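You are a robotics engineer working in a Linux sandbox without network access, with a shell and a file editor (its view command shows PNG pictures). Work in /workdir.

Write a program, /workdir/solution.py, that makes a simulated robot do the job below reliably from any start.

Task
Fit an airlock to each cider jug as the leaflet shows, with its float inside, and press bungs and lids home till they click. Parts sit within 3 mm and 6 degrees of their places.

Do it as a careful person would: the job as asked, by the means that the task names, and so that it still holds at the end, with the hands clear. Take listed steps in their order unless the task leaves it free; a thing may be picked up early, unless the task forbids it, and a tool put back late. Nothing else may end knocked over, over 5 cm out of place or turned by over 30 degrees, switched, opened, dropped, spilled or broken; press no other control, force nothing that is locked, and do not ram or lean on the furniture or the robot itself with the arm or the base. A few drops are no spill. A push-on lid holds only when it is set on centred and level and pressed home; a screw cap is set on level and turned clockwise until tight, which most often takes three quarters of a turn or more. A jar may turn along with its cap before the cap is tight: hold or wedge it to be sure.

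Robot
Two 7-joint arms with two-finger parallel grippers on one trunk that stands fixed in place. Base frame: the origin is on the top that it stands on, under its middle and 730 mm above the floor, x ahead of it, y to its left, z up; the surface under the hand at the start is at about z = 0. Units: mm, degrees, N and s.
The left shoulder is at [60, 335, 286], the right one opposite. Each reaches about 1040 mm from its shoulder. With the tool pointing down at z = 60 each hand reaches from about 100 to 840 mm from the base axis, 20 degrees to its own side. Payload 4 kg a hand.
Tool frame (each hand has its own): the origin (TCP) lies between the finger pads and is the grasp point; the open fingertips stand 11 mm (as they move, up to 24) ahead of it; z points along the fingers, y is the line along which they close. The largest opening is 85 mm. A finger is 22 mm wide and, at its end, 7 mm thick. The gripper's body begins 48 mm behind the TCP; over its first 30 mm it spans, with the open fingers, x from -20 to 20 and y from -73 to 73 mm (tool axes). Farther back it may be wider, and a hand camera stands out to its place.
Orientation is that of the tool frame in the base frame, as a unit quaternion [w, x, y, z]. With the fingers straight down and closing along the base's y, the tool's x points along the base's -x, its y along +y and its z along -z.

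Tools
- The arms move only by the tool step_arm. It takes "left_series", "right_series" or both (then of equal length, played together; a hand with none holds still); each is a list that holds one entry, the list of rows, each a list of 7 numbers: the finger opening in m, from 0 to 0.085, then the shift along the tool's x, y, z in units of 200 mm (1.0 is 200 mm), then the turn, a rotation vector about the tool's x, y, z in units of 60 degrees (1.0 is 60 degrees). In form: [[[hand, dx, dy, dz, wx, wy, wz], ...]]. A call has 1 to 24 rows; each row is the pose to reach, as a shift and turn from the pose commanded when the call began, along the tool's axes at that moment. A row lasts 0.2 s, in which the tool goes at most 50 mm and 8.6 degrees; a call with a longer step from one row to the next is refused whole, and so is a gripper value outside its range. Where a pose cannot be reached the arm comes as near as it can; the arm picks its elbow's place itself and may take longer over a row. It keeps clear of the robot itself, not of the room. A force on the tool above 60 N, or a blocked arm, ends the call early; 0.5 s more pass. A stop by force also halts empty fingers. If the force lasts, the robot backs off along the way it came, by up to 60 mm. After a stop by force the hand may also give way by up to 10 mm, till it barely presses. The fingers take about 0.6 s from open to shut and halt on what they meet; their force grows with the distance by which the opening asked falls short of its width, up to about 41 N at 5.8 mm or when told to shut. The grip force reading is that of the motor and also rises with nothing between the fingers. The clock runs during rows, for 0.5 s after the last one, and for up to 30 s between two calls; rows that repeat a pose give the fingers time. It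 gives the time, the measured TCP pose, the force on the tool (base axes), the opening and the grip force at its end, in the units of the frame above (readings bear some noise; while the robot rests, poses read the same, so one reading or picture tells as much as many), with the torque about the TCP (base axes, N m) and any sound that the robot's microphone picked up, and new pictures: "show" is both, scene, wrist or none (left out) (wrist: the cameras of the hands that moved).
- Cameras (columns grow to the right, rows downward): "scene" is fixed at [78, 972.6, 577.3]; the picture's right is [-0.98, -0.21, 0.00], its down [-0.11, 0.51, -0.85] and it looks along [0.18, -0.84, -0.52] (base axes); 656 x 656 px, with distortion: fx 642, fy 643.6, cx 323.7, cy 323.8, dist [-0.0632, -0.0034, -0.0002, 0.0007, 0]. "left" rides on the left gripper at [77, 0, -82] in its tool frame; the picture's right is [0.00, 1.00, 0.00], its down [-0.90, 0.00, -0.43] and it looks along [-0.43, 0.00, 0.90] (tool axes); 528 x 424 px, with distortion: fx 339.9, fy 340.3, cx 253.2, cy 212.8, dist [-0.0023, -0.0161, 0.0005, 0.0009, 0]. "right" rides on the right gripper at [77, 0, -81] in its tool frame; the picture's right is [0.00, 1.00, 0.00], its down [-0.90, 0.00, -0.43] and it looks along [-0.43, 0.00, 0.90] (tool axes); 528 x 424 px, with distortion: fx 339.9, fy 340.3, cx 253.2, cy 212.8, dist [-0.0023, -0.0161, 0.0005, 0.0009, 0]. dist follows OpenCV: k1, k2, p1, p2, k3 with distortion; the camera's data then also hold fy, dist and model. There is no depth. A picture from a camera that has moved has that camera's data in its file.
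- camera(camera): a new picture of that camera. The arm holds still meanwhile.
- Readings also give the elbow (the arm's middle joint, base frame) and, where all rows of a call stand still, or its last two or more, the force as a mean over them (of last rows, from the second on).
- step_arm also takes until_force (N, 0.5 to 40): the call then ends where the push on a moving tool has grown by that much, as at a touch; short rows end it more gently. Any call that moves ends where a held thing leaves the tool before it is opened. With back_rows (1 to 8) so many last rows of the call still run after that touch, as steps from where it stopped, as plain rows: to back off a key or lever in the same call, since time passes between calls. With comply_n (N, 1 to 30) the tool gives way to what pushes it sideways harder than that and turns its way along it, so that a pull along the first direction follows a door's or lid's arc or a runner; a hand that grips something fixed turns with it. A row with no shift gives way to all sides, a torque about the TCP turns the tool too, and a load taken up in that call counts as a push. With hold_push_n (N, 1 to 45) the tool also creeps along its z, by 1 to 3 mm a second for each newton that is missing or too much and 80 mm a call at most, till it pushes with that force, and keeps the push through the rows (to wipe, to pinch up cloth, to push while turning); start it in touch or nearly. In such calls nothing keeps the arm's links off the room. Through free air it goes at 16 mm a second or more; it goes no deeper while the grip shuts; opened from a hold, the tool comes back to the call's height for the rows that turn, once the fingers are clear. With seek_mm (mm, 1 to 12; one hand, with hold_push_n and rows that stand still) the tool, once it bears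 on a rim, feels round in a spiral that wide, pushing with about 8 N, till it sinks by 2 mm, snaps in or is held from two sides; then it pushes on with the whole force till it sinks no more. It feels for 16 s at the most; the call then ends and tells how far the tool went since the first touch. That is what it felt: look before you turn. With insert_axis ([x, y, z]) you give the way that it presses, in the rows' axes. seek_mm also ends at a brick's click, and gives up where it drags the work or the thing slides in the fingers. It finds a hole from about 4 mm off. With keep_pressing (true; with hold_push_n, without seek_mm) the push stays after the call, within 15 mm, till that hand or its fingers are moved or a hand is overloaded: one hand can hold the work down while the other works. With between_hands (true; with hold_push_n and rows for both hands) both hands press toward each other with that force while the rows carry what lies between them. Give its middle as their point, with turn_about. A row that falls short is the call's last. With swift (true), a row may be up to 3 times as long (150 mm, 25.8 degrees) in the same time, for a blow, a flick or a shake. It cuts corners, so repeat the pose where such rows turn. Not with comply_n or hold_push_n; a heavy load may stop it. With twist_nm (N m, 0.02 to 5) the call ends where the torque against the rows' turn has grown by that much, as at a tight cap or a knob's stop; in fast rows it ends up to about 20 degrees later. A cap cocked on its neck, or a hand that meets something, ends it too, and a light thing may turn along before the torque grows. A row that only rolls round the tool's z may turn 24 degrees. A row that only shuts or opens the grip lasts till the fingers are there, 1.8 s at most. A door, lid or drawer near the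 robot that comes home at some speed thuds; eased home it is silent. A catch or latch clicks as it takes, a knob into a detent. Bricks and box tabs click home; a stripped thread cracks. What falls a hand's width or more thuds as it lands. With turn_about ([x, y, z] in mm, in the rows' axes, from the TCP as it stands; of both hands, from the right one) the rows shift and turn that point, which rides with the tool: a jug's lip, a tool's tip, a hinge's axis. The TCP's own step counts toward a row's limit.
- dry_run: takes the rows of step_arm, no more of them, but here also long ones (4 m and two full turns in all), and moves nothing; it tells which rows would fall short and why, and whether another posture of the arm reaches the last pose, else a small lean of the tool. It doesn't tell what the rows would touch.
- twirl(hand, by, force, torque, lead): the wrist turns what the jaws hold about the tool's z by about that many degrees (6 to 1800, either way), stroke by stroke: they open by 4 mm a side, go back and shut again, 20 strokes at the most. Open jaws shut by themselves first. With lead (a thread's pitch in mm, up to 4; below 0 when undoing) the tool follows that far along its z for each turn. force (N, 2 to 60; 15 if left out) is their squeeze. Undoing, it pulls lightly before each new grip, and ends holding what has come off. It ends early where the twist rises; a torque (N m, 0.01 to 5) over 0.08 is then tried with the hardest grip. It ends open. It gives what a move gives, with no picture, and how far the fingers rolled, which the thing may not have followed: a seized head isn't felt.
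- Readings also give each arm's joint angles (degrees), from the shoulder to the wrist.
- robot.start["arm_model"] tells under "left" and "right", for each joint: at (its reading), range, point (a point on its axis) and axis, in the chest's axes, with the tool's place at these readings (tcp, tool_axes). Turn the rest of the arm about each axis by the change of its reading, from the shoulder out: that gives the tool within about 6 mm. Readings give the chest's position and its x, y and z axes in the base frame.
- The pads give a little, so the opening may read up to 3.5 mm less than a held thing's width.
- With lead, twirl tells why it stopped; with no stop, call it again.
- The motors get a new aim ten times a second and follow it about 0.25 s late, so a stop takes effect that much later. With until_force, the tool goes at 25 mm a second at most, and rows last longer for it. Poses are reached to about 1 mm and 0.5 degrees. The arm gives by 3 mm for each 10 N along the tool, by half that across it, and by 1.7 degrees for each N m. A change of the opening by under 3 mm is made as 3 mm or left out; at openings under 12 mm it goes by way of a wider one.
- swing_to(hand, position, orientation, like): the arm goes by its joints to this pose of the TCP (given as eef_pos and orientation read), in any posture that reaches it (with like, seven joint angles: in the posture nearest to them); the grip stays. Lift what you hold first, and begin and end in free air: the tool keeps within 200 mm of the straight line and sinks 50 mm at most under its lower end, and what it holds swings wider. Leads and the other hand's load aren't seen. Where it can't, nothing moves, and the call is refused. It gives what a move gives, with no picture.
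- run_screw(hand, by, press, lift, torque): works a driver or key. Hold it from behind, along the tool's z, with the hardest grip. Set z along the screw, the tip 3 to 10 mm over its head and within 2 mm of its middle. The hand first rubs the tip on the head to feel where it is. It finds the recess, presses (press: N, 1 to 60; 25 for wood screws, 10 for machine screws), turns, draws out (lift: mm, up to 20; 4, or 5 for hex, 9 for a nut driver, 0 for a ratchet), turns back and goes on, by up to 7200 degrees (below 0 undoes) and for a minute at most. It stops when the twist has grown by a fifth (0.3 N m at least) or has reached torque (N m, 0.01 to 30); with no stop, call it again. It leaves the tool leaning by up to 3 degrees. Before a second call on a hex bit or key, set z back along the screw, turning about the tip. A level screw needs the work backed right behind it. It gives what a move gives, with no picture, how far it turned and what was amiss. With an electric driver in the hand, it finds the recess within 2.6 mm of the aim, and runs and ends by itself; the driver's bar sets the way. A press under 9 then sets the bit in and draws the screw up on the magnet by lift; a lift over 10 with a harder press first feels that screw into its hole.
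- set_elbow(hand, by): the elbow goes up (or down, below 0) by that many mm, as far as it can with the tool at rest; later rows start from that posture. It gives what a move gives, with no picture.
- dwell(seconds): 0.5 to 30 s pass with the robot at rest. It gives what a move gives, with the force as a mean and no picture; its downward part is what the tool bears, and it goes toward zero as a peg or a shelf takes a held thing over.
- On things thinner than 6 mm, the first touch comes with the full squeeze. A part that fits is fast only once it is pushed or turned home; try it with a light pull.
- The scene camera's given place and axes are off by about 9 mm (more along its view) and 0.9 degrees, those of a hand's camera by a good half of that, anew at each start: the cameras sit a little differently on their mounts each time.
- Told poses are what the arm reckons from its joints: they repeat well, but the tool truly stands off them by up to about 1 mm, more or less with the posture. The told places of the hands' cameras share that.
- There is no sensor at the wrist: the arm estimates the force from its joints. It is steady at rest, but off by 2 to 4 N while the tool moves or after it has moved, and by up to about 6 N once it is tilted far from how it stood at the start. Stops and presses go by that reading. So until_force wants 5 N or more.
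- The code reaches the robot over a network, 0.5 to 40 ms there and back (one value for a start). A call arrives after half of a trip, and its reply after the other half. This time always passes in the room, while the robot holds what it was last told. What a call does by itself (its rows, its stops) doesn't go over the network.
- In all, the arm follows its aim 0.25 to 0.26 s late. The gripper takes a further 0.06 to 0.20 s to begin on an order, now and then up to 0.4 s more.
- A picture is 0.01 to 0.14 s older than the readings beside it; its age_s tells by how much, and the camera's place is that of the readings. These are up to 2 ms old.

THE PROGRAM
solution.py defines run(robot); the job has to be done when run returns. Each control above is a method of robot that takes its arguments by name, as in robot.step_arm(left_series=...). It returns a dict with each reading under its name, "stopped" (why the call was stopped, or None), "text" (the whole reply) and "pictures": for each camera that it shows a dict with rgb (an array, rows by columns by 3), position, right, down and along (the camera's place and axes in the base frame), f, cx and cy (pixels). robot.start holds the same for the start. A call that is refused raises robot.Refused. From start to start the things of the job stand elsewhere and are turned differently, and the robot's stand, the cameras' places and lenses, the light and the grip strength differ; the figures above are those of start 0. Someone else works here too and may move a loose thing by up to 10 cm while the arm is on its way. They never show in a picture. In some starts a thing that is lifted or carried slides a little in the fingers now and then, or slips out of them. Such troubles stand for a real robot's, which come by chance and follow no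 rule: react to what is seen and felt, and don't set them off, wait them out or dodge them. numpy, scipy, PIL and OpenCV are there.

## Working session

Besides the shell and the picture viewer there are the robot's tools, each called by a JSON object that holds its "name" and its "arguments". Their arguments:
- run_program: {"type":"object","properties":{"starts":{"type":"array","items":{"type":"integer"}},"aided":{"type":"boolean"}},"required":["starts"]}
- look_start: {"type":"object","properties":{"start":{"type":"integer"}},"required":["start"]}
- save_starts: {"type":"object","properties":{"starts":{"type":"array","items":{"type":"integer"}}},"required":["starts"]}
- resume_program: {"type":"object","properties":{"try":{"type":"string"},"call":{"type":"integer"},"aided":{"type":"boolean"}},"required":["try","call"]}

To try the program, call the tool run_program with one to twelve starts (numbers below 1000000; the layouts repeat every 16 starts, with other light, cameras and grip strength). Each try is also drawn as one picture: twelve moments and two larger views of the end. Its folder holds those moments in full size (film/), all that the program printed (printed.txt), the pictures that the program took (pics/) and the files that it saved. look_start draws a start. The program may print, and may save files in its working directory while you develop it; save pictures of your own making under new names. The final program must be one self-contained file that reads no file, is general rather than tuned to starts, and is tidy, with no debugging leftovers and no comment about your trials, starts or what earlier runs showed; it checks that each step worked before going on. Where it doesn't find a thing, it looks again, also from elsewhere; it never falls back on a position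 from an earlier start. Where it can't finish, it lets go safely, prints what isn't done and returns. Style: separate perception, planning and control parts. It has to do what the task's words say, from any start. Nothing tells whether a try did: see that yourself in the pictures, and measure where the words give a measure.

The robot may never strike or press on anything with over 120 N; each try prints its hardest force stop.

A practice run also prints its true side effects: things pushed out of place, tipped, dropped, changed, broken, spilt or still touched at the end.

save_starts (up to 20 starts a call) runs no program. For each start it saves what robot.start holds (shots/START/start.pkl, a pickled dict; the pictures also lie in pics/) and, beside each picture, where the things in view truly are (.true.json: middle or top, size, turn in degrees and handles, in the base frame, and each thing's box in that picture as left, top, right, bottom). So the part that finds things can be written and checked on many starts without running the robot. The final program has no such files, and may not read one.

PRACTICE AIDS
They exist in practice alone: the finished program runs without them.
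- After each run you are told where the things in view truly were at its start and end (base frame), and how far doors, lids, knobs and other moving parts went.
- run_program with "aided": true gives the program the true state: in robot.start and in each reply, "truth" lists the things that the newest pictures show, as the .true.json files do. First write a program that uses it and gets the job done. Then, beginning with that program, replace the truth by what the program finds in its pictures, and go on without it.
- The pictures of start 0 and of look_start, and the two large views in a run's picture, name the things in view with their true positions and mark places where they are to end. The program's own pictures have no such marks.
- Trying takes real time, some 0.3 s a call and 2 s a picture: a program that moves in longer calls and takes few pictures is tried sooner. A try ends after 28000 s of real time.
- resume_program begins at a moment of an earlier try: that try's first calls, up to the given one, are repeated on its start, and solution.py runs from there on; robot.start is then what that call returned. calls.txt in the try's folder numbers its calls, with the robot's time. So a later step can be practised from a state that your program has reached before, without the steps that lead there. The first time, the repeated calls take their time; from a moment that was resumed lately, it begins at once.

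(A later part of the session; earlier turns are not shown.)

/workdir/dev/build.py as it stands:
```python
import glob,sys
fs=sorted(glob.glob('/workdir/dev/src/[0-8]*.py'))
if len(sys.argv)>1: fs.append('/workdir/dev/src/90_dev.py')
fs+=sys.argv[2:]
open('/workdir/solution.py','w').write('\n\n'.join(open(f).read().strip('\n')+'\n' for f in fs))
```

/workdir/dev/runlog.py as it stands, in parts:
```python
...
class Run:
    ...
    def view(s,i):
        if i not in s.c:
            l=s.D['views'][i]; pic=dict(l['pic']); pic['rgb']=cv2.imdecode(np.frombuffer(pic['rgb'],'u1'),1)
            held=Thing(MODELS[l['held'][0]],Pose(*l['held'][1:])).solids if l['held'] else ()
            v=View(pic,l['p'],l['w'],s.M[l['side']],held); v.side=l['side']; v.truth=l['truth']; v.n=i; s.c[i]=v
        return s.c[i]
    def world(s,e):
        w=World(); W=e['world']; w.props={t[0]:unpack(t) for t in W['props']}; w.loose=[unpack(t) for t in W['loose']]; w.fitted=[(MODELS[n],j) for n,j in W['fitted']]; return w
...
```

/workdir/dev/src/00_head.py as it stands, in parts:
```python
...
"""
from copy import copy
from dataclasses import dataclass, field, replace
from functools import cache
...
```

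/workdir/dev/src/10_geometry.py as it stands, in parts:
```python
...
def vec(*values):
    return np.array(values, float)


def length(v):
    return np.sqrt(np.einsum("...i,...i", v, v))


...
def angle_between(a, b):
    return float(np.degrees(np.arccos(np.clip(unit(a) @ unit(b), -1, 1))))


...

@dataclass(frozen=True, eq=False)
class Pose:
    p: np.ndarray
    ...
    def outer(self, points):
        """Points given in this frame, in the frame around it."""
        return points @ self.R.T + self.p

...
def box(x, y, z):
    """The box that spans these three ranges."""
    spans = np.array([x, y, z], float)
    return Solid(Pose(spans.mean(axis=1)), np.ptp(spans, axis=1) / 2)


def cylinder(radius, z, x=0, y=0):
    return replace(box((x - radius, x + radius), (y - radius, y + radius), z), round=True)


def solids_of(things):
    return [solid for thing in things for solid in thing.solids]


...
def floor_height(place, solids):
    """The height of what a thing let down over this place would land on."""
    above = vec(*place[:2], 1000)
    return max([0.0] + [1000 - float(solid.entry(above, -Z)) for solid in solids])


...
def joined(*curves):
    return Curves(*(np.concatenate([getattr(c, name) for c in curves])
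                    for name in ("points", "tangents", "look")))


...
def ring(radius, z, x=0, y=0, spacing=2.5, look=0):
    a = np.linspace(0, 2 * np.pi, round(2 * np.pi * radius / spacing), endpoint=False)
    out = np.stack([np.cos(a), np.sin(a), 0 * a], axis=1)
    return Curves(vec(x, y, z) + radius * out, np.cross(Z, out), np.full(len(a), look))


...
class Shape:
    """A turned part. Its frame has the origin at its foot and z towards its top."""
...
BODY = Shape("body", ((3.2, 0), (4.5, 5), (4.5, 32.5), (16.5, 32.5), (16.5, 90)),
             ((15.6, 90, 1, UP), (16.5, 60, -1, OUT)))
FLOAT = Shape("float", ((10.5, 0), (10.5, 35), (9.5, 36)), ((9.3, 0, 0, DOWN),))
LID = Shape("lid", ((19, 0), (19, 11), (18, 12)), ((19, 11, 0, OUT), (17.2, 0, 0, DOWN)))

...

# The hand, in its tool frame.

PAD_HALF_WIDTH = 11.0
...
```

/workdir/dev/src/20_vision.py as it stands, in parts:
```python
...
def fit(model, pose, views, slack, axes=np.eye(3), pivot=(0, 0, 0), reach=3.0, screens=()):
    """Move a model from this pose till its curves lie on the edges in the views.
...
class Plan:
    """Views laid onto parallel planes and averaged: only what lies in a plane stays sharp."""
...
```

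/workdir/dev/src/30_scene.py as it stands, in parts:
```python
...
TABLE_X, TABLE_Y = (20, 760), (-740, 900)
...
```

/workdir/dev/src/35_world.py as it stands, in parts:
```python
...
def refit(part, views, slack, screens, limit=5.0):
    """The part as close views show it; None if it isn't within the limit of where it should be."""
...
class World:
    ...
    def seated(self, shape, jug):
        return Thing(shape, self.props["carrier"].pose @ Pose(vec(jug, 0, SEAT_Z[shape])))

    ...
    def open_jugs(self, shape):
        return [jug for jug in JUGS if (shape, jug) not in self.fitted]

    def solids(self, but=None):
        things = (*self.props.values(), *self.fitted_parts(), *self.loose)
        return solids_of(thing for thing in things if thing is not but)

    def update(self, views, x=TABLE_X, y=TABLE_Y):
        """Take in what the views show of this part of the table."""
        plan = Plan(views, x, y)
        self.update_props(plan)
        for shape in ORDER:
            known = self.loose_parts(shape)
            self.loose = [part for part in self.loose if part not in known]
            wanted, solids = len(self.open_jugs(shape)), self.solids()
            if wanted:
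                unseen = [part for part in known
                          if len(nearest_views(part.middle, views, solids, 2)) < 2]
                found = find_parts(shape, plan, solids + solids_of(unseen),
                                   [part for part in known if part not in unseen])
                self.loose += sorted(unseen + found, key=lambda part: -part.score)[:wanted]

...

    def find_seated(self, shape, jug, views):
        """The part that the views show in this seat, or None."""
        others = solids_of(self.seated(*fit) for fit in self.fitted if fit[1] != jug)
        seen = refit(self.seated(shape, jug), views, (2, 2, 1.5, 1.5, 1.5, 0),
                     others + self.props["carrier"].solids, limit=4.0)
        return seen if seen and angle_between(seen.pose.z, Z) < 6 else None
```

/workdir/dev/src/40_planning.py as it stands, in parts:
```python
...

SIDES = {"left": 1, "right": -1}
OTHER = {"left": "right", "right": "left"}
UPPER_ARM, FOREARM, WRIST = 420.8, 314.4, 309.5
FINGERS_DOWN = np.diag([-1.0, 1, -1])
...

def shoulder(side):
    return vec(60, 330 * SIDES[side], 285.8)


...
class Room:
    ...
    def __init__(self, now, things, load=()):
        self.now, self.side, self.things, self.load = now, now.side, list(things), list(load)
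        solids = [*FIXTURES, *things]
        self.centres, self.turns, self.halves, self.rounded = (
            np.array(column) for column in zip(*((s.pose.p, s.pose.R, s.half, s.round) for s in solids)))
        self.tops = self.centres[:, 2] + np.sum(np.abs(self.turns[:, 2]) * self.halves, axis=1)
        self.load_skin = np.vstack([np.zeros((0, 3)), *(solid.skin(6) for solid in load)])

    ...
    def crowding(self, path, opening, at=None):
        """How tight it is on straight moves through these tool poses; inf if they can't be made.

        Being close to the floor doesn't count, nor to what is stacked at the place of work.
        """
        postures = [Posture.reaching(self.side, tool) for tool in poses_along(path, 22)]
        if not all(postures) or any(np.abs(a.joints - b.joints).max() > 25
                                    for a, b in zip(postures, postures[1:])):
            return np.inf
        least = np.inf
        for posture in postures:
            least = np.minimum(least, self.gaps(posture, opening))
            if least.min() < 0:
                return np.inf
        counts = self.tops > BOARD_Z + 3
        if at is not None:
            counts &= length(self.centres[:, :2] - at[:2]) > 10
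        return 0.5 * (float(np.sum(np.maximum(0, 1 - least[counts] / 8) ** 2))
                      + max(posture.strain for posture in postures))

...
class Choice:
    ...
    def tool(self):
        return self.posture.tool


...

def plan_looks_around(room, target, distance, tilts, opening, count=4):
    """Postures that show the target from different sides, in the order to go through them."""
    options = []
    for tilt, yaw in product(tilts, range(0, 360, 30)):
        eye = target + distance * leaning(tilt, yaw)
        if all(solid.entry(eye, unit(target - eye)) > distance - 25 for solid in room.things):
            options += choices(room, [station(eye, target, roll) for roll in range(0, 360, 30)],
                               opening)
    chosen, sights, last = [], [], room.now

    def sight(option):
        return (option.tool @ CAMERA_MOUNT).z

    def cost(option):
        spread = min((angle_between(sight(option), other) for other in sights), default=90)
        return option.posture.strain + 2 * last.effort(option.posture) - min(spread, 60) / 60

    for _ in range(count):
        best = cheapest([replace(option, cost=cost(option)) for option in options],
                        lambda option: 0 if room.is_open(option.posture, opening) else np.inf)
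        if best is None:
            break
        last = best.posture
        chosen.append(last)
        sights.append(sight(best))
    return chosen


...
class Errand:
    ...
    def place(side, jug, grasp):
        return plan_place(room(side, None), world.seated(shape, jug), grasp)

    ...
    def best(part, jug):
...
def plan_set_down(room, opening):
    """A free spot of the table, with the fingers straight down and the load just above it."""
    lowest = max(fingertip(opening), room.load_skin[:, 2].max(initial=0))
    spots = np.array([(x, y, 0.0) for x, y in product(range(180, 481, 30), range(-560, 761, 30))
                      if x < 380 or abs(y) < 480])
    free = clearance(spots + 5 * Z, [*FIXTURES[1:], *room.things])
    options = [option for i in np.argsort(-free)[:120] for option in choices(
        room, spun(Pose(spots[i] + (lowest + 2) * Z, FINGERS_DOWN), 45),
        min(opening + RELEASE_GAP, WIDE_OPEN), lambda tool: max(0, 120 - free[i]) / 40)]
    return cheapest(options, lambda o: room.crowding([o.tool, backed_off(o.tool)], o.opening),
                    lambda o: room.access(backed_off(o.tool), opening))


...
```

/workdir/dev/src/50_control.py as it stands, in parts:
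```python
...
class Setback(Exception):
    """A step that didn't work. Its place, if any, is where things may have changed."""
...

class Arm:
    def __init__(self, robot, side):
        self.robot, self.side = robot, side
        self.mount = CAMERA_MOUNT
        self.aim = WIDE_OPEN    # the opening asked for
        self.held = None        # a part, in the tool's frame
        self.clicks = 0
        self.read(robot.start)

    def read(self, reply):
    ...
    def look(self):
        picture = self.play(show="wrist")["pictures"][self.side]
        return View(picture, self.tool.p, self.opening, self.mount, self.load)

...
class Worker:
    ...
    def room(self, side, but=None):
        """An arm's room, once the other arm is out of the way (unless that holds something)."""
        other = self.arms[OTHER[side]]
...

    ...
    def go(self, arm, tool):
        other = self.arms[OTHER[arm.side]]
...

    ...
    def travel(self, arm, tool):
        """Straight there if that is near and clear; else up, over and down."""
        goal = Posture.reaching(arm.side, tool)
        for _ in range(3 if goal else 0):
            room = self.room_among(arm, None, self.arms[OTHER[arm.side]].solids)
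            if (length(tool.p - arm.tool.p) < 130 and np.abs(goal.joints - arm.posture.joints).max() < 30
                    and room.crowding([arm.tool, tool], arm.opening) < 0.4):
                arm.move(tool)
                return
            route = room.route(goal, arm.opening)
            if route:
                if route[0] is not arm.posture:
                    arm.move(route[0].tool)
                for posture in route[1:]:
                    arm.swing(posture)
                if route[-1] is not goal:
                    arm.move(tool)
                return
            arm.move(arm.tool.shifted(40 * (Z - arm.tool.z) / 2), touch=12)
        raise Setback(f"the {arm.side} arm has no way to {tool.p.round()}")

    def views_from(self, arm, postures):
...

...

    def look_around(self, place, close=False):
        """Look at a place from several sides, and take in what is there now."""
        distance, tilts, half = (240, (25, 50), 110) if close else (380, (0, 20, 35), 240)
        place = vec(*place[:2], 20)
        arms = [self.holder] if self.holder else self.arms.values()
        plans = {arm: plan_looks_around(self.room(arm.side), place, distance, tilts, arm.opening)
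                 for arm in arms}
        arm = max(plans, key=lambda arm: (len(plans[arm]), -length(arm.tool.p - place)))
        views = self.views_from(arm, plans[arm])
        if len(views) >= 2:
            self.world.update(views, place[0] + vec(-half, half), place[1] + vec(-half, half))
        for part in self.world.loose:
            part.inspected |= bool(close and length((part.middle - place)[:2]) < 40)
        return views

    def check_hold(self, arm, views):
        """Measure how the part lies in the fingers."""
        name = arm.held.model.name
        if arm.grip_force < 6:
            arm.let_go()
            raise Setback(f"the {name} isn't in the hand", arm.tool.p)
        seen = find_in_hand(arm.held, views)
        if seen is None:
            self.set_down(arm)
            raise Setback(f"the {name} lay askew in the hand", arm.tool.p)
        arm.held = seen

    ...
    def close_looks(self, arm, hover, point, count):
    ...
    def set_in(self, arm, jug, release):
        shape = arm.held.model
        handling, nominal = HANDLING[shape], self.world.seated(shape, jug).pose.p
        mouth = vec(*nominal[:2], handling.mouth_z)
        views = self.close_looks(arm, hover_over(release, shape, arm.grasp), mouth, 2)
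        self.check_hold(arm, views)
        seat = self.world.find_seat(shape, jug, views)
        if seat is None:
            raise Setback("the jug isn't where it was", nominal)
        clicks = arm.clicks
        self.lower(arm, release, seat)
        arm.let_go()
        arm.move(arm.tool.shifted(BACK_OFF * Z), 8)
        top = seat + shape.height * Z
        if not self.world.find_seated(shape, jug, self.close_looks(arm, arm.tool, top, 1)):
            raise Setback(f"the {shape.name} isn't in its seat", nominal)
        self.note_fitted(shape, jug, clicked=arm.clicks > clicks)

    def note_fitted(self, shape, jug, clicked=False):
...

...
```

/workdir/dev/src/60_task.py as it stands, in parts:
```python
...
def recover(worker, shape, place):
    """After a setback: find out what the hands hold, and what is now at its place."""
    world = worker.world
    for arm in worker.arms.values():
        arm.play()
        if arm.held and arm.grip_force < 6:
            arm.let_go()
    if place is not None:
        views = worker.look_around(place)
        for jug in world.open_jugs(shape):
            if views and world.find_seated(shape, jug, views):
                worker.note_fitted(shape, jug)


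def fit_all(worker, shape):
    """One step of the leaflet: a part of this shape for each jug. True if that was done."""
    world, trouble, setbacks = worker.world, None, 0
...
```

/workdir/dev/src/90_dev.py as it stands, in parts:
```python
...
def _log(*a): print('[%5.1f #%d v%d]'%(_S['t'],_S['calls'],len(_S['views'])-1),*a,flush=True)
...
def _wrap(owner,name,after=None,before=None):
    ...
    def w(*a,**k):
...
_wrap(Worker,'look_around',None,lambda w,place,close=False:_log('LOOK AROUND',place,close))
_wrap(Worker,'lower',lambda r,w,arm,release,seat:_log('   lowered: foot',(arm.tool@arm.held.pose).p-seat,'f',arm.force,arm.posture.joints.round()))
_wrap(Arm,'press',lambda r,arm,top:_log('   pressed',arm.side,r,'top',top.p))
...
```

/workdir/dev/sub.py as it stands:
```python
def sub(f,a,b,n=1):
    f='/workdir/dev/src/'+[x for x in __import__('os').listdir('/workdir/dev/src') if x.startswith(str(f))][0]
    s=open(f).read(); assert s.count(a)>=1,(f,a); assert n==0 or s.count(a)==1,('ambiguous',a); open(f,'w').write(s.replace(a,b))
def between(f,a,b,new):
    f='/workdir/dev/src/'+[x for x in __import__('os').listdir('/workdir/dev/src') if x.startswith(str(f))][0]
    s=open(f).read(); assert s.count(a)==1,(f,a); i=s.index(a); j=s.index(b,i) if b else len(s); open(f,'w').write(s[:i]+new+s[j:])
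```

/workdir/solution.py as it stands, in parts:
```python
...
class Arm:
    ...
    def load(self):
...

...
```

View /tmp/a.png

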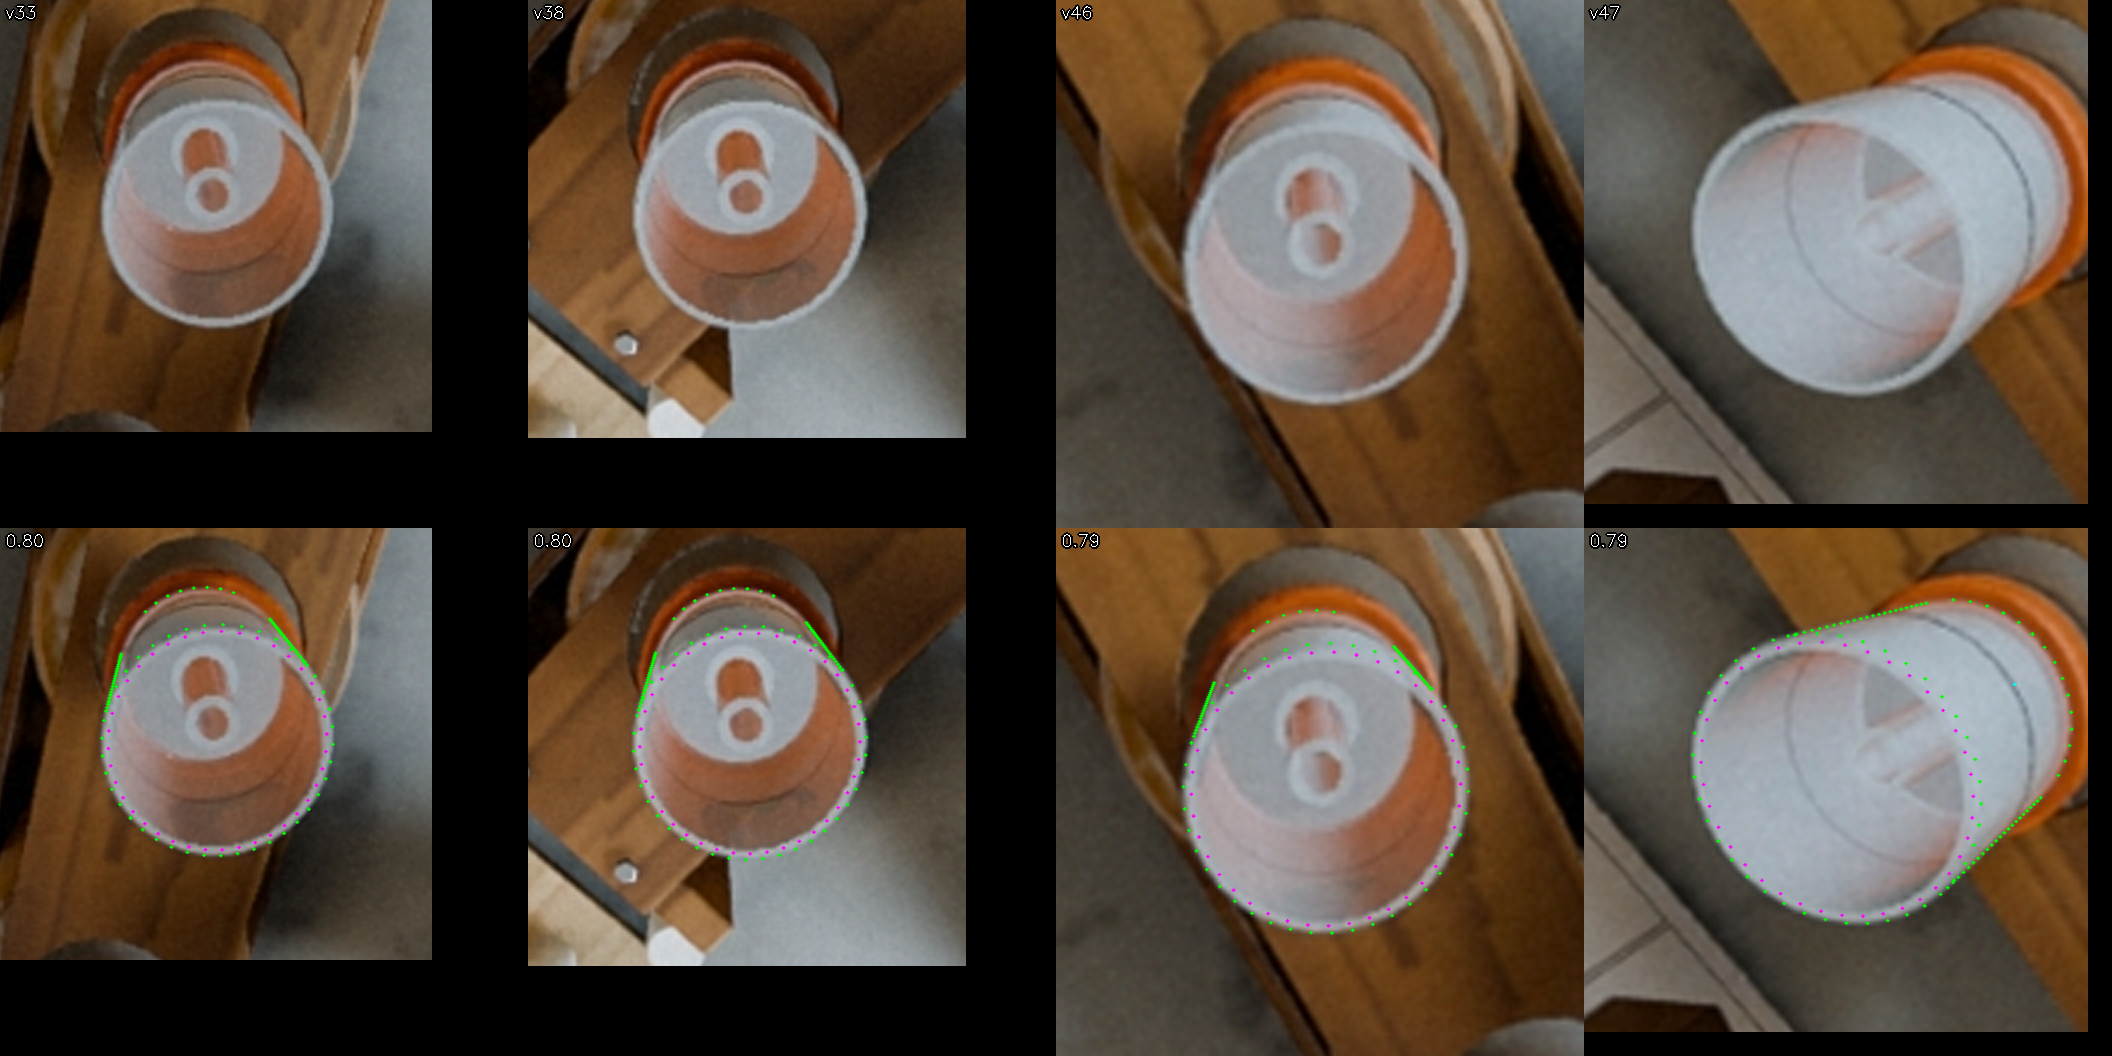

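```bash
cd /workdir && python - <<'EOF'
exec(open('dev/sub.py').read())
# fixtures move to geometry
between(40,'def shoulder(side):','@dataclass(frozen=True, eq=False)\nclass Posture','')
sub(40,'''SIDES = {"left": 1, "right": -1}
OTHER = {"left": "right", "right": "left"}
''','')
sub(10,'''# The hand, in its tool frame.
''','''# The robot's own stand, and the table with what lines its far edge.

SIDES = {"left": 1, "right": -1}
OTHER = {"left": "right", "right": "left"}


def shoulder(side):
    return vec(60, 330 * SIDES[side], 285.8)


TABLE = box((-500, 1500), (-1500, 1500), (-100, 0))
FIXTURES = (box((790, 1500), (-1500, 1500), (0, 450)),
            box((-90, 60), (-45, 45), (0, 170)),
            box((-400, 10), (-35, 35), (0, 900)),
            *(cylinder(50, (0, 330), *shoulder(side)[:2]) for side in SIDES))

# The hand, in its tool frame.
''')
sub(40,'solids = [*FIXTURES, *things]','solids = [TABLE, *FIXTURES, *things]')
sub(40,'[*FIXTURES[1:], *room.things]','[*FIXTURES, *room.things]')
sub(10,'''LID = Shape("lid",''','''TUBE = joined(ring(4.5, 74.5, spacing=1), ring(2.7, 74.5, spacing=1))     # in the body's cup
LID = Shape("lid",''')
sub(35,'''        plan = Plan(views, x, y)
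''','''        plan = Plan(views, np.clip(x, *TABLE_X), np.clip(y, *TABLE_Y))
''')
sub(35,'''wanted, solids = len(self.open_jugs(shape)), self.solids()''','''wanted, solids = len(self.open_jugs(shape)), [*self.solids(), *FIXTURES]''')
between(35,'    def find_seated(',None,'''    def find_seated(self, shape, jug, views):
        """The part that the views show in this seat, or None. A float hides the cup's tube."""
        others = solids_of(self.seated(*fit) for fit in self.fitted if fit[1] != jug)
        seen = refit(self.seated(shape, jug), views, (2, 2, 1.5, 1.5, 1.5, 0),
                     others + self.props["carrier"].solids, limit=4.0)
        if seen and shape is FLOAT:
            tube = best_fit(TUBE, [self.seated(BODY, jug).pose], views, (1, 1, 0.5, 0, 0, 0), 3)
            seen = seen if seen.score > tube.score else None
        return seen if seen and angle_between(seen.pose.z, Z) < 6 else None
''')
sub(50,'''        for posture in postures:
            self.go(arm, posture.tool)
            views.append(arm.look())
        return views
''','''        for posture in postures:
            with suppress(NoWay):
                self.go(arm, posture.tool)
                views.append(arm.look())
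        return views
''')
sub(50,'''class Arm:
''','''class NoWay(Setback):
    """A pose to which no clear way was found."""


class Arm:
''')
sub(50,'raise Setback(f"the {arm.side} arm has no way','raise NoWay(f"the {arm.side} arm has no way')
sub('00','from copy import copy\n','from contextlib import suppress\nfrom copy import copy\n')
between(50,'    def look_around(','    def check_hold(','''    def look_at(self, point, distance, tilts, count):
        """Views of a point from several sides, by the hand that can take them best."""
        arms = [self.holder] if self.holder else self.arms.values()
        plans = {arm: plan_looks_around(self.room(arm.side), point, distance, tilts, arm.opening,
                                        count) for arm in arms}
        arm = max(plans, key=lambda arm: (len(plans[arm]), -length(arm.tool.p - point)))
        return self.views_from(arm, plans[arm])

    def look_around(self, place, close=False):
        """Take in what is now at a place of the table."""
        distance, tilts, half = (240, (25, 50), 110) if close else (380, (0, 20, 35), 240)
        height = floor_height(place, solids_of(self.world.props.values())) + 20
        views = self.look_at(vec(*place[:2], height), distance, tilts, 4)
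        if len(views) >= 2:
            self.world.update(views, place[0] + vec(-half, half), place[1] + vec(-half, half))
        for part in self.world.loose:
            part.inspected |= bool(close and length((part.middle - place)[:2]) < 40)

    def is_seated(self, shape, jug):
        """Look into a seat; a float shows only from nearly straight above."""
        top = self.world.seated(shape, jug).pose.outer(shape.height * Z)
        views = self.look_at(top, 190, (10,) if shape is FLOAT else (15, 30), 2)
        return bool(views and self.world.find_seated(shape, jug, views))

''')
sub(50,'''        top = seat + shape.height * Z
        if not self.world.find_seated(shape, jug, self.close_looks(arm, arm.tool, top, 1)):
''','''        if not self.is_seated(shape, jug):
''')
sub(40,'opening, count=4):','opening, count):')
sub(60,'''        views = worker.look_around(place)
        for jug in world.open_jugs(shape):
            if views and world.find_seated(shape, jug, views):
                worker.note_fitted(shape, jug)
''','''        for jug in world.open_jugs(shape):
            near = length((world.seated(shape, jug).pose.p - place)[:2]) < 50
            if near and not worker.holder and worker.is_seated(shape, jug):
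                worker.note_fitted(shape, jug)
                return
        worker.look_around(place)
''')
sub(90,"_wrap(Worker,'lower'","""_bf0=best_fit
def best_fit(model,*a,**k):
    r=_bf0(model,*a,**k)
    if model is TUBE: _log('   tube %.2f'%r.score)
    return r
_wrap(Worker,'lower'""")
EOF
python dev/build.py dev; cat > dev/t27.py <<'EOF'
exec(open('/workdir/dev/runlog.py').read())
r=Run(11)
for i,j in ((33,0),(38,100),(46,0),(47,0),(48,0),(53,100),(58,-100)):
    e=[e for e in r.events if i in e['views']][-1]; w=r.world(e); V=[r.view(i)]
    print(i,best_fit(TUBE,[w.seated(BODY,j).pose],V,(1,1,.5,0,0,0),3).score,best_fit(FLOAT,[w.seated(FLOAT,j).pose],V,(2,2,1.5,1.5,1.5,0),6,pivot=FLOAT.middle).score)
EOF
python dev/t27.py
```

```text
33 0.32821555352733733 0.1021293750885775
38 0.3627572067914473 0.10268288613155888
46 0.32191184226176844 0.2128252500761929
47 0.1011587742530314 0.1364394394532662
48 0.015130039336809436 0.4163804609450009
53 0.01797881773269695 0.3377115006599167
58 0.08582387782776522 0.17303000544376665
```

{"name": "run_program", "arguments": {"starts": [26], "aided": true}}

```text
start 26: the program ran to its end; ended at 750 s after 414 calls; force stops 0; side effects: none; picture: runs/012_start26/film.png
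truly, at the start (base frame, mm): cider carrier middle [294.0, 229.0, 76.0], turned -92.0 degrees; airlock body middle [431.0, 624.0, 45.0], turned 138.0 degrees; airlock float middle [260.0, 580.0, 27.0], turned -90.0 degrees; airlock body middle [340.0, 525.0, 58.0], turned -90.0 degrees; airlock float middle [234.0, 425.0, 18.0], turned -76.0 degrees; airlock body middle [438.0, 537.0, 45.0], turned -141.0 degrees; airlock float middle [260.0, 470.0, 27.0], turned -90.0 degrees; bored bung middle [260.0, 10.0, 23.0], turned -90.0 degrees; airlock lid middle [355.0, 10.0, 15.0], turned -90.0 degrees; bored bung middle [295.0, -45.0, 23.0], turned -90.0 degrees; airlock lid middle [418.0, -85.0, 15.0], turned 22.0 degrees; bored bung middle [228.0, -105.0, 23.0], turned 52.0 degrees; airlock lid middle [374.0, -177.0, 6.0], turned 81.0 degrees; bung board middle [320.0, -45.0, 5.0], turned -90.0 degrees; airlock leaflet middle [540.0, 277.0, 133.0], turned -89.0 degrees; airlock board middle [320.0, 525.0, 23.0], turned -90.0 degrees
truly, at the end (base frame, mm): cider carrier middle [294.0, 229.0, 76.0], turned -92.0 degrees; airlock body middle [298.0, 329.0, 178.0], turned 65.0 degrees; airlock body middle [294.0, 229.0, 178.0], turned -93.0 degrees; bored bung middle [298.0, 329.0, 152.0], turned -92.0 degrees; airlock lid middle [298.0, 329.0, 220.0], turned -2.0 degrees; airlock lid middle [294.0, 229.0, 220.0], turned 79.0 degrees; bored bung middle [294.0, 229.0, 152.0], turned 135.0 degrees; airlock board middle [320.0, 525.0, 23.0], turned -90.0 degrees
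p [294.1 229.5 250.4]
[627.0 #336 v73] ERRAND lid [ 374.4 -176.8    6. ] t0 left jug -100 cost 0.09 lean 0 tilt 0 open+18 [ 58.  55.   0.  72.  -0.  53. -88.]
[634.3 #341 v74]    refit  lid [ 373.7 -177.2    6.1] t0.0 s0.70 err [-0.3 -0.2  0.1] tilt 0 moved [-0.7 -0.3  0.1] col 0.87
[642.9 #346 v75]    inhand s0.57 d [-0.5 -0.  -0. ] turn 0.1 tilt 0.2 err [-0.3  0.2  0.4] tilt 0 w 38.0 22.4
[650.0 #351 v77]    inhand s0.70 d [ 0.1 -0.  -0.1] turn 0.1 tilt 0.0 err [-0.9 -0.4  0.4] tilt 0 w 38.0 22.1
[650.0 #351 v77]    refit  body [289.9 129.5 177.9] t0.4 s0.62 err [-0.1  0.5 -0.1] tilt 0 moved [ 0.1 -0.2  0.7] col 0.95
[650.0 #351 v77]    seat [289.6 129.5 213.9] vs nominal [-0.4 -0.1 -0.1]
[659.6 #355 v77]    lowered: foot [ 0.1 -0.5  1.6] f [-0.7 -0.4  4.6] [ 45.   4.   4. 116.   0.  60. -84.]
[668.1 #361 v79]    refit  lid [289.7 129.3 221.8] t0.4 s0.72 err [-0.3  0.3  0.8] tilt 0 moved [-0.3 -0.3  1.8] col 0.92
[676.2 #366 v79]    stopped stopped in row 9 (left hand): the force on the tool  [290.2 129.5 250.9] f [-0.9 -0.4  1.4] w 0.0 29.1
[682.9 #372 v79]    heard snap f [-3.4  2.9 26.1]
[685.0 #373 v79]    pressed left True top [290.  129.6 250.4]
[685.0 #373 v79] ERRAND lid [355.4  10.3  15. ] t0 left jug 100 cost 0.33 lean 0 tilt 0 open+18 [ 47.  40.   0. 108.   0.  32. -32.]
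[691.5 #378 v80]    refit  lid [354.8  10.2  15. ] t0.0 s0.69 err [-0.2  0.2  0. ] tilt 0 moved [-0.6 -0.1  0. ] col 0.78
[700.1 #383 v81]    inhand s0.55 d [-0.1 -0.  -0.1] turn 0.3 tilt 0.2 err [-0.3  0.6  0.5] tilt 0 w 38.0 18.6
[708.6 #389 v83]    inhand s0.61 d [ 0. -0. -0.] turn 0.3 tilt 0.3 err [-0.   0.1  0.3] tilt 0 w 38.0 18.2
[708.6 #389 v83]    refit  body [298.  328.8 177.8] t0.2 s0.76 err [ 0.  -0.2 -0.2] tilt 0 moved [ 0.1 -0.4  0.9] col 0.94
[708.6 #389 v83]    seat [297.9 328.6 213.8] vs nominal [-0.2 -0.8 -0.2]
[718.1 #393 v83]    stopped stopped in row 22 (left hand): the force on the tool [297.8 328.5 240. ] f [ 0.2 -0.5  0.9] w 38.0 18.6
[718.1 #393 v83]    lowered: foot [0.1 0.  1.9] f [ 0.2 -0.5  0.9] [  8.  -6.   6. 125.   1.  60. -75.]
[728.0 #400 v85]    refit  lid [297.9 328.9 222. ] t0.8 s0.69 err [-0.1 -0.1  1. ] tilt 0 moved [-0.3 -0.6  2. ] col 0.92
[738.4 #406 v85]    stopped stopped in row 9 (left hand): the force on the tool  [298.6 329.1 250.9] f [-0.9 -0.9  0.4] w 0.0 29.1
[742.8 #410 v85]    heard snap f [-3.9 -1.  18.1]
[744.9 #411 v85]    pressed left True top [298.2 329.4 250.4]
All three airlocks are fitted.
[750.0 #414 v85] END cpu 65
```

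```bash
cd /workdir; export OMP_NUM_THREADS=1; python dev/t19.py 3 10 11 6 2>&1 | cut -c1-250 | grep -v "^  bung\|^  lid"; cat dev/t20.py
```

```text
[-61.26   5.6    0.    78.02   0.    96.38   1.26] 1.530555893832145e-13 2.0399493967905296e-16 1.1457157353758233e-13
[0.0, 0.0, 0.0, 0.15, 0.0, 0.0, 0.0]
[-61.26   5.6    0.    78.02  -0.    96.38   1.26] 1.530555893832145e-13 3.3306690738754696e-16 1.1457157353758233e-13
[0.0, 0.0, 0.0, 0.29, 0.0, 0.06, 0.0]
start19
  body  t  0 left  jug   0 cost 0.11 (g 0.00 p 0.06) lean    0 tilt  0 open+18  2.8s r1 [256, 228] | place 0.07 drop 0 looks [(-45, 0, 0), (0, 65, 0)] r2 [228, 275] 0.1s
  body  t  0 left  jug-100 cost 0.11 (g 0.00 p 0.08) lean    0 tilt  0 open+18  2.3s r1 [275, 150] | place 0.10 drop 0 looks [(-45, 0, 0), (0, -65, 0)] r2 [215, 275] 0.1s
  body  t 89 left  jug 100 cost 6.06 (g 0.70 p 0.36) lean  120 tilt 30 open+18  1.5s r1 [295, 152] OFFER (0.06, array([  3.,  -7.,   0., 108., -42.,  70., 132.])) 0.1s take 0.32 [ 32.  -8.   0. 125. -76.  33. -95.] | place 0.11 drop 0 looks [(-39, 0,
  float t  0 left  jug 100 cost 0.29 (g 0.00 p 0.20) lean    0 tilt  0 open+18  2.8s r1 [152, 163] | place 0.06 drop 27 looks [(-45, 0, 0), (-45, 65, 0)] r2 [188, 297] 0.1s
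  float t  0 left  jug   0 cost 0.33 (g 0.24 p 0.09) lean   10 tilt  9 open+18  2.2s r1 [297, 163] | place 0.07 drop 27 looks [(-44, 0, -8), (-44, 65, -8)] r2 [189, 363] 0.1s
   NO PLAN float [(array([444., 458.,  11.]), 89.99999999999932)]
start29
  body  t  0 left  jug   0 cost 0.22 (g 0.00 p 0.08) lean    0 tilt  0 open+18  0.2s r1 [430, 163] | place 0.12 drop 0 looks [(-45, 0, 0), (0, 65, 0)] r2 [228, 275] 0.1s
  body  t  0 left  jug-100 cost 0.10 (g 0.00 p 0.08) lean    0 tilt  0 open+18  0.1s r1 [275, 150] | place 0.09 drop 0 looks [(-45, 0, 0), (0, 65, 0)] r2 [215, 275] 0.1s
  body  t  0 left  jug 100 cost 0.45 (g 0.20 p 0.14) lean   10 tilt 10 open+18  0.2s r1 [275, 184] | place 0.08 drop 0 looks [(-44, 0, -8), (0, -65, 0)] r2 [230, 277] 0.1s
  float t  0 left  jug 100 cost 0.25 (g 0.00 p 0.22) lean    0 tilt  0 open+18  2.7s r1 [297, 154] | place 0.06 drop 27 looks [(-45, 0, 0), (-45, -65, 0)] r2 [179, 297] 0.1s
  float t  0 left  jug   0 cost 0.57 (g 0.24 p 0.28) lean  -10 tilt  9 open+18  2.0s r1 [297, 163] | place 0.09 drop 27 looks [(-44, 0, 8), (-44, -65, 8)] r2 [189, 338] 0.1s
   NO PLAN float [(array([344., 596.,  11.]), 89.999999999999)]
start30
  body  t  0 left  jug 100 cost 0.14 (g 0.00 p 0.07) lean    0 tilt  0 open+18  0.1s r1 [430, 163] | place 0.04 drop 0 looks [(-45, 0, 0), (0, -65, 0)] r2 [228, 275] 0.1s
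  body  t  0 left  jug   0 cost 0.08 (g 0.00 p 0.05) lean    0 tilt  0 open+18  0.0s r1 [295, 183] | place 0.07 drop 0 looks [(-45, 0, 0), (0, -65, 0)] r2 [228, 370] 0.1s
  body  t  0 left  jug-100 cost 0.09 (g 0.00 p 0.07) lean    0 tilt  0 open+18  0.0s r1 [275, 170] | place 0.08 drop 0 looks [(-45, 0, 0), (0, -65, 0)] r2 [215, 315] 0.1s
  float t  0 left  jug-100 cost 0.09 (g 0.00 p 0.09) lean    0 tilt  0 open+18  2.2s r1 [295, 154] | place 0.07 drop 27 looks [(-45, 0, 0), (-45, -65, 0)] r2 [179, 317] 0.1s
  float t  0 left  jug   0 cost 0.37 (g 0.00 p 0.34) lean    0 tilt  0 open+18  1.7s r1 [392, 143] | place 0.08 drop 27 looks [(-45, 0, 0), (-45, -65, 0)] r2 [188, 362] 0.1s
   NO PLAN float [(array([451., 624.,  11.]), 89.99999999999997)]
start22
  body  t  0 left  jug   0 cost 0.12 (g 0.00 p 0.06) lean    0 tilt  0 open+18  5.2s r1 [256, 170] | place 0.06 drop 0 looks [(-45, 0, 0), (0, -65, 0)] r2 [215, 275] 0.1s
  body  t  0 left  jug-100 cost 0.10 (g 0.00 p 0.07) lean    0 tilt  0 open+18  5.0s r1 [275, 163] | place 0.09 drop 0 looks [(-45, 0, 0), (0, -65, 0)] r2 [228, 275] 0.1s
   NO PLAN body [(array([373., 344.,  17.]), 90.00000000000631)]
  float t  0 left  jug   0 cost 0.14 (g 0.00 p 0.12) lean    0 tilt  0 open+18  0.2s r1 [295, 154] | place 0.04 drop 27 looks [(-45, 0, 0), (-45, -65, 0)] r2 [179, 297] 0.0s
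  float t  0 left  jug 100 cost 0.23 (g 0.00 p 0.20) lean    0 tilt  0 open+18  0.1s r1 [297, 143] | place 0.06 drop 27 looks [(-45, 0, 0), (-45, -65, 0)] r2 [188, 297] 0.1s
  float t  0 left  jug-100 cost 0.36 (g 0.24 p 0.09) lean   10 tilt 10 open+18  0.1s r1 [297, 163] | place 0.10 drop 27 looks [(-44, 0, -8), (-44, 65, -8)] r2 [189, 318] 0.1s
__name__='x'
exec(open('/workdir/dev/t19.py').read())
w=mkworld(SETS[6]); now={s:parked(s) for s in SIDES}
def room_for(side,part): return Room(now[side],w.solids(part)+parked(OTHER[side]).solids(85))
for j in JUGS: w.fitted.append((BUNG,j))
part=[p for p in w.loose_parts(BODY) if abs(p.pose.z[2])<.5][0]
g=pinch_of_ends(BODY); print(g.tool.p,g.tool.R,g.width)
room=room_for('left',part); around=room.among(part.solids)
frame = Pose(part.pose.p, axes_along(part.pose.z, Z))
for pose in spun(frame):
  for fl in (0,180):
    tool=pose@g.tool@Pose(np.zeros(3),rotation(fl*Z))
    if angle_between(tool.z,-Z)>65: continue
    for side in SIDES:
      P=Posture.reaching(side,tool)
      if P:
        gp=around.gaps(P,g.width+8); i=gp.argmin(); print(side,tool.z,tool.R[:,0],gp[i].round(1),around.centres[i],around.halves[i])
      else: print(side,tool.z,tool.R[:,0],'unreach')
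for sh in ORDER: print(sh.name,[(int(round(angle_between(g.tool.z,-Z)*np.sign(g.tool.R[2,0]+1e-6))),round(float(g.cost),2)) for g in pinches_across(sh,True) if g.tool.R[2,0]>=-1e-6][:22])
w=mkworld(SETS[1])
for j in JUGS: w.fitted+=[(BUNG,j),(BODY,j)]
w.loose=[p for p in w.loose if p.model in (FLOAT,LID)]
for part in w.loose_parts(FLOAT):
  for g in pinches_across(FLOAT,True)[:5]:
    pk=plan_pick(room_for('left',part),part,g); print(part.middle,g.cost,cost_of(pk),[round(cost_of(plan_place(room_for('left',None),w.seated(FLOAT,j),g)),2) for j in JUGS])
```

```bash
cd /workdir && ls -la --time-style=full-iso runs/011_start26 runs/012_start26 | head -30; ls -la --time-style=full-iso runs/012_start26/pics | sed -n '4p;$p'; ls -la --time-style=full-iso solution.py; grep -n "tube\|refit  float\|FAIL" runs/012_start26/printed.txt | cut -c1-170; python - <<'EOF'
import pickle
D=pickle.load(open('/workdir/runs/012_start26/log.pkl','rb'))
for i in (-1,-2,-3,-4): print(i,[(t['name'][-5:],t['centre'],t['tilt']) for t in D['views'][i]['truth']])
print(D['views'][-1]['truth'][1])
EOF
```

```text
runs/011_start26:
total 33052
drwxr-xr-x  4 agent agent     4096 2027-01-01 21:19:31.993622659 +0000 .
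drwxr-xr-x 24 agent agent     4096 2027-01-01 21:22:06.485630045 +0000 ..
-rw-r--r--  1 agent agent     8487 1970-01-01 00:00:00.000000000 +0000 calls.txt
drwxr-xr-x  2 agent agent     4096 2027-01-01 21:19:31.941622656 +0000 film
-rw-r--r--  1 agent agent  1216910 1970-01-01 00:00:00.000000000 +0000 film.png
-rw-r--r--  1 agent agent 32466861 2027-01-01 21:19:04.477621344 +0000 log.pkl
drwxr-xr-x  2 agent agent    12288 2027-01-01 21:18:33.537938931 +0000 pics
-rw-r--r--  1 agent agent    12916 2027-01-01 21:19:04.463992564 +0000 printed.txt
-rw-r--r--  1 agent agent    98437 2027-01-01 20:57:50.230891452 +0000 solution.py

runs/012_start26:
total 30140
drwxr-xr-x  4 agent agent     4096 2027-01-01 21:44:10.925693361 +0000 .
drwxr-xr-x 24 agent agent     4096 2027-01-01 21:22:06.485630045 +0000 ..
-rw-r--r--  1 agent agent     8550 1970-01-01 00:00:00.000000000 +0000 calls.txt
drwxr-xr-x  2 agent agent     4096 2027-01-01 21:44:10.889693359 +0000 film
-rw-r--r--  1 agent agent  1193169 1970-01-01 00:00:00.000000000 +0000 film.png
-rw-r--r--  1 agent agent 29518718 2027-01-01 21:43:34.485691619 +0000 log.pkl
drwxr-xr-x  2 agent agent     4096 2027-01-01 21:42:44.986381154 +0000 pics
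-rw-r--r--  1 agent agent    13374 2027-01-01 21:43:34.475565959 +0000 printed.txt
-rw-r--r--  1 agent agent    99761 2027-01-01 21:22:06.492931848 +0000 solution.py
-rw-r--r-- 1 agent agent    273 1970-01-01 00:00:00.000000000 +0000 000_left.json
-rw-r--r-- 1 agent agent 345822 1970-01-01 00:00:00.000000000 +0000 446_left.png
-rw-r--r-- 1 agent agent 99761 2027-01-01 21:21:08.704869587 +0000 solution.py
62:[443.7 #226 v50]    refit  float [260.  579.7  27. ] t0.0 s0.58 err [ 0.  -0.3 -0. ] tilt 0 moved [ 0.2 -0.2 -0. ] col 0.83
68:[478.6 #247 v55]    refit  float [290.  130.8 190.8] t0.2 s0.55 err [-0.   0.8 -0.2] tilt 0 moved [-0.   1.3 -0.2] col 0.93
69:[478.6 #247 v55]    tube 0.02
71:[487.9 #252 v56]    refit  float [259.8 469.9  27. ] t0.0 s0.42 err [-0.2 -0.1 -0. ] tilt 0 moved [-0.5 -0.4 -0. ] col 0.86
77:[523.8 #273 v61]    refit  float [293.7 229.2 190.4] t0.3 s0.59 err [-0.3  0.2 -0.6] tilt 0 moved [-0.4 -0.3 -0.6] col 0.93
78:[523.8 #273 v61]    tube 0.02
80:[534.3 #279 v62]    refit  float [233.8 424.5  18. ] t0.0 s0.63 err [-0.2 -0.5  0. ] tilt 0 moved [-0.4 -0.4  0. ] col 0.87
86:[569.0 #300 v67]    refit  float [298.5 329.5 190.2] t0.6 s0.42 err [-0.5 -0.5 -0.8] tilt 0 moved [ 0.4  0.1 -0.8] col 0.93
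87:[569.0 #300 v67]    tube 0.04
-1 [('rrier', [294.0, 229.0, 76.0], 0), (' body', [298.0, 329.0, 178.0], 0), ('float', [290.0, 130.0, 191.0], 0), (' body', [294.0, 229.0, 178.0], 0), ('float', [299.0, 330.0, 191.0], 0), (' body', [290.0, 129.0, 178.0], 0), ('float', [294.0, 229.0, 191.0], 0), (' bung', [298.0, 329.0, 152.0], 0), ('k lid', [298.0, 329.0, 221.0], 0), (' bung', [290.0, 129.0, 152.0], 0), ('k lid', [294.0, 229.0, 220.0], 0), (' bung', [294.0, 229.0, 152.0], 0), ('k lid', [290.0, 129.0, 220.0], 0), ('aflet', [540.0, 277.0, 133.0], 0), ('board', [320.0, 525.0, 23.0], 0), ('board', [320.0, -45.0, 5.0], 0)]
-2 [('rrier', [294.0, 229.0, 76.0], 0), (' body', [298.0, 329.0, 178.0], 0), ('float', [290.0, 130.0, 191.0], 0), (' body', [294.0, 229.0, 178.0], 0), ('float', [299.0, 330.0, 191.0], 0), (' body', [290.0, 129.0, 178.0], 0), ('float', [294.0, 229.0, 191.0], 0), (' bung', [298.0, 329.0, 152.0], 0), ('k lid', [298.0, 329.0, 221.0], 0), (' bung', [290.0, 129.0, 152.0], 0), ('k lid', [294.0, 229.0, 220.0], 0), (' bung', [294.0, 229.0, 152.0], 0), ('k lid', [290.0, 129.0, 220.0], 0), ('aflet', [540.0, 277.0, 133.0], 0), ('board', [320.0, 525.0, 23.0], 0)]
-3 [('rrier', [294.0, 229.0, 76.0], 0), (' body', [298.0, 329.0, 178.0], 0), ('float', [290.0, 130.0, 191.0], 0), (' body', [294.0, 229.0, 178.0], 0), ('float', [299.0, 330.0, 191.0], 0), (' body', [290.0, 129.0, 178.0], 0), ('float', [294.0, 229.0, 191.0], 0), (' bung', [298.0, 329.0, 152.0], 0), ('k lid', [223.0, 306.0, 254.0], 0), (' bung', [290.0, 129.0, 152.0], 0), ('k lid', [294.0, 229.0, 220.0], 0), (' bung', [294.0, 229.0, 152.0], 0), ('k lid', [290.0, 129.0, 220.0], 0), ('board', [320.0, 525.0, 23.0], 0), ('aflet', [540.0, 277.0, 133.0], 0)]
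-4 [('rrier', [294.0, 229.0, 76.0], 0), (' body', [298.0, 329.0, 178.0], 0), ('float', [290.0, 130.0, 191.0], 0), (' body', [294.0, 229.0, 178.0], 0), ('float', [299.0, 330.0, 191.0], 0), (' body', [290.0, 129.0, 178.0], 0), ('float', [294.0, 229.0, 191.0], 0), (' bung', [298.0, 329.0, 152.0], 0), ('k lid', [285.0, 287.0, 253.0], 0), (' bung', [290.0, 129.0, 152.0], 0), ('k lid', [294.0, 229.0, 220.0], 0), (' bung', [294.0, 229.0, 152.0], 0), ('k lid', [290.0, 129.0, 220.0], 0), ('aflet', [540.0, 277.0, 133.0], 0), ('board', [320.0, 525.0, 23.0], 0), ('board', [320.0, -45.0, 5.0], 0)]
{'name': 'airlock body', 'centre': [298.0, 329.0, 178.0], 'size': [33.0, 33.0, 90.0], 'yaw': 65.0, 'tilt': 0, 'foot_top_z': [133.0, 223.0]}
```

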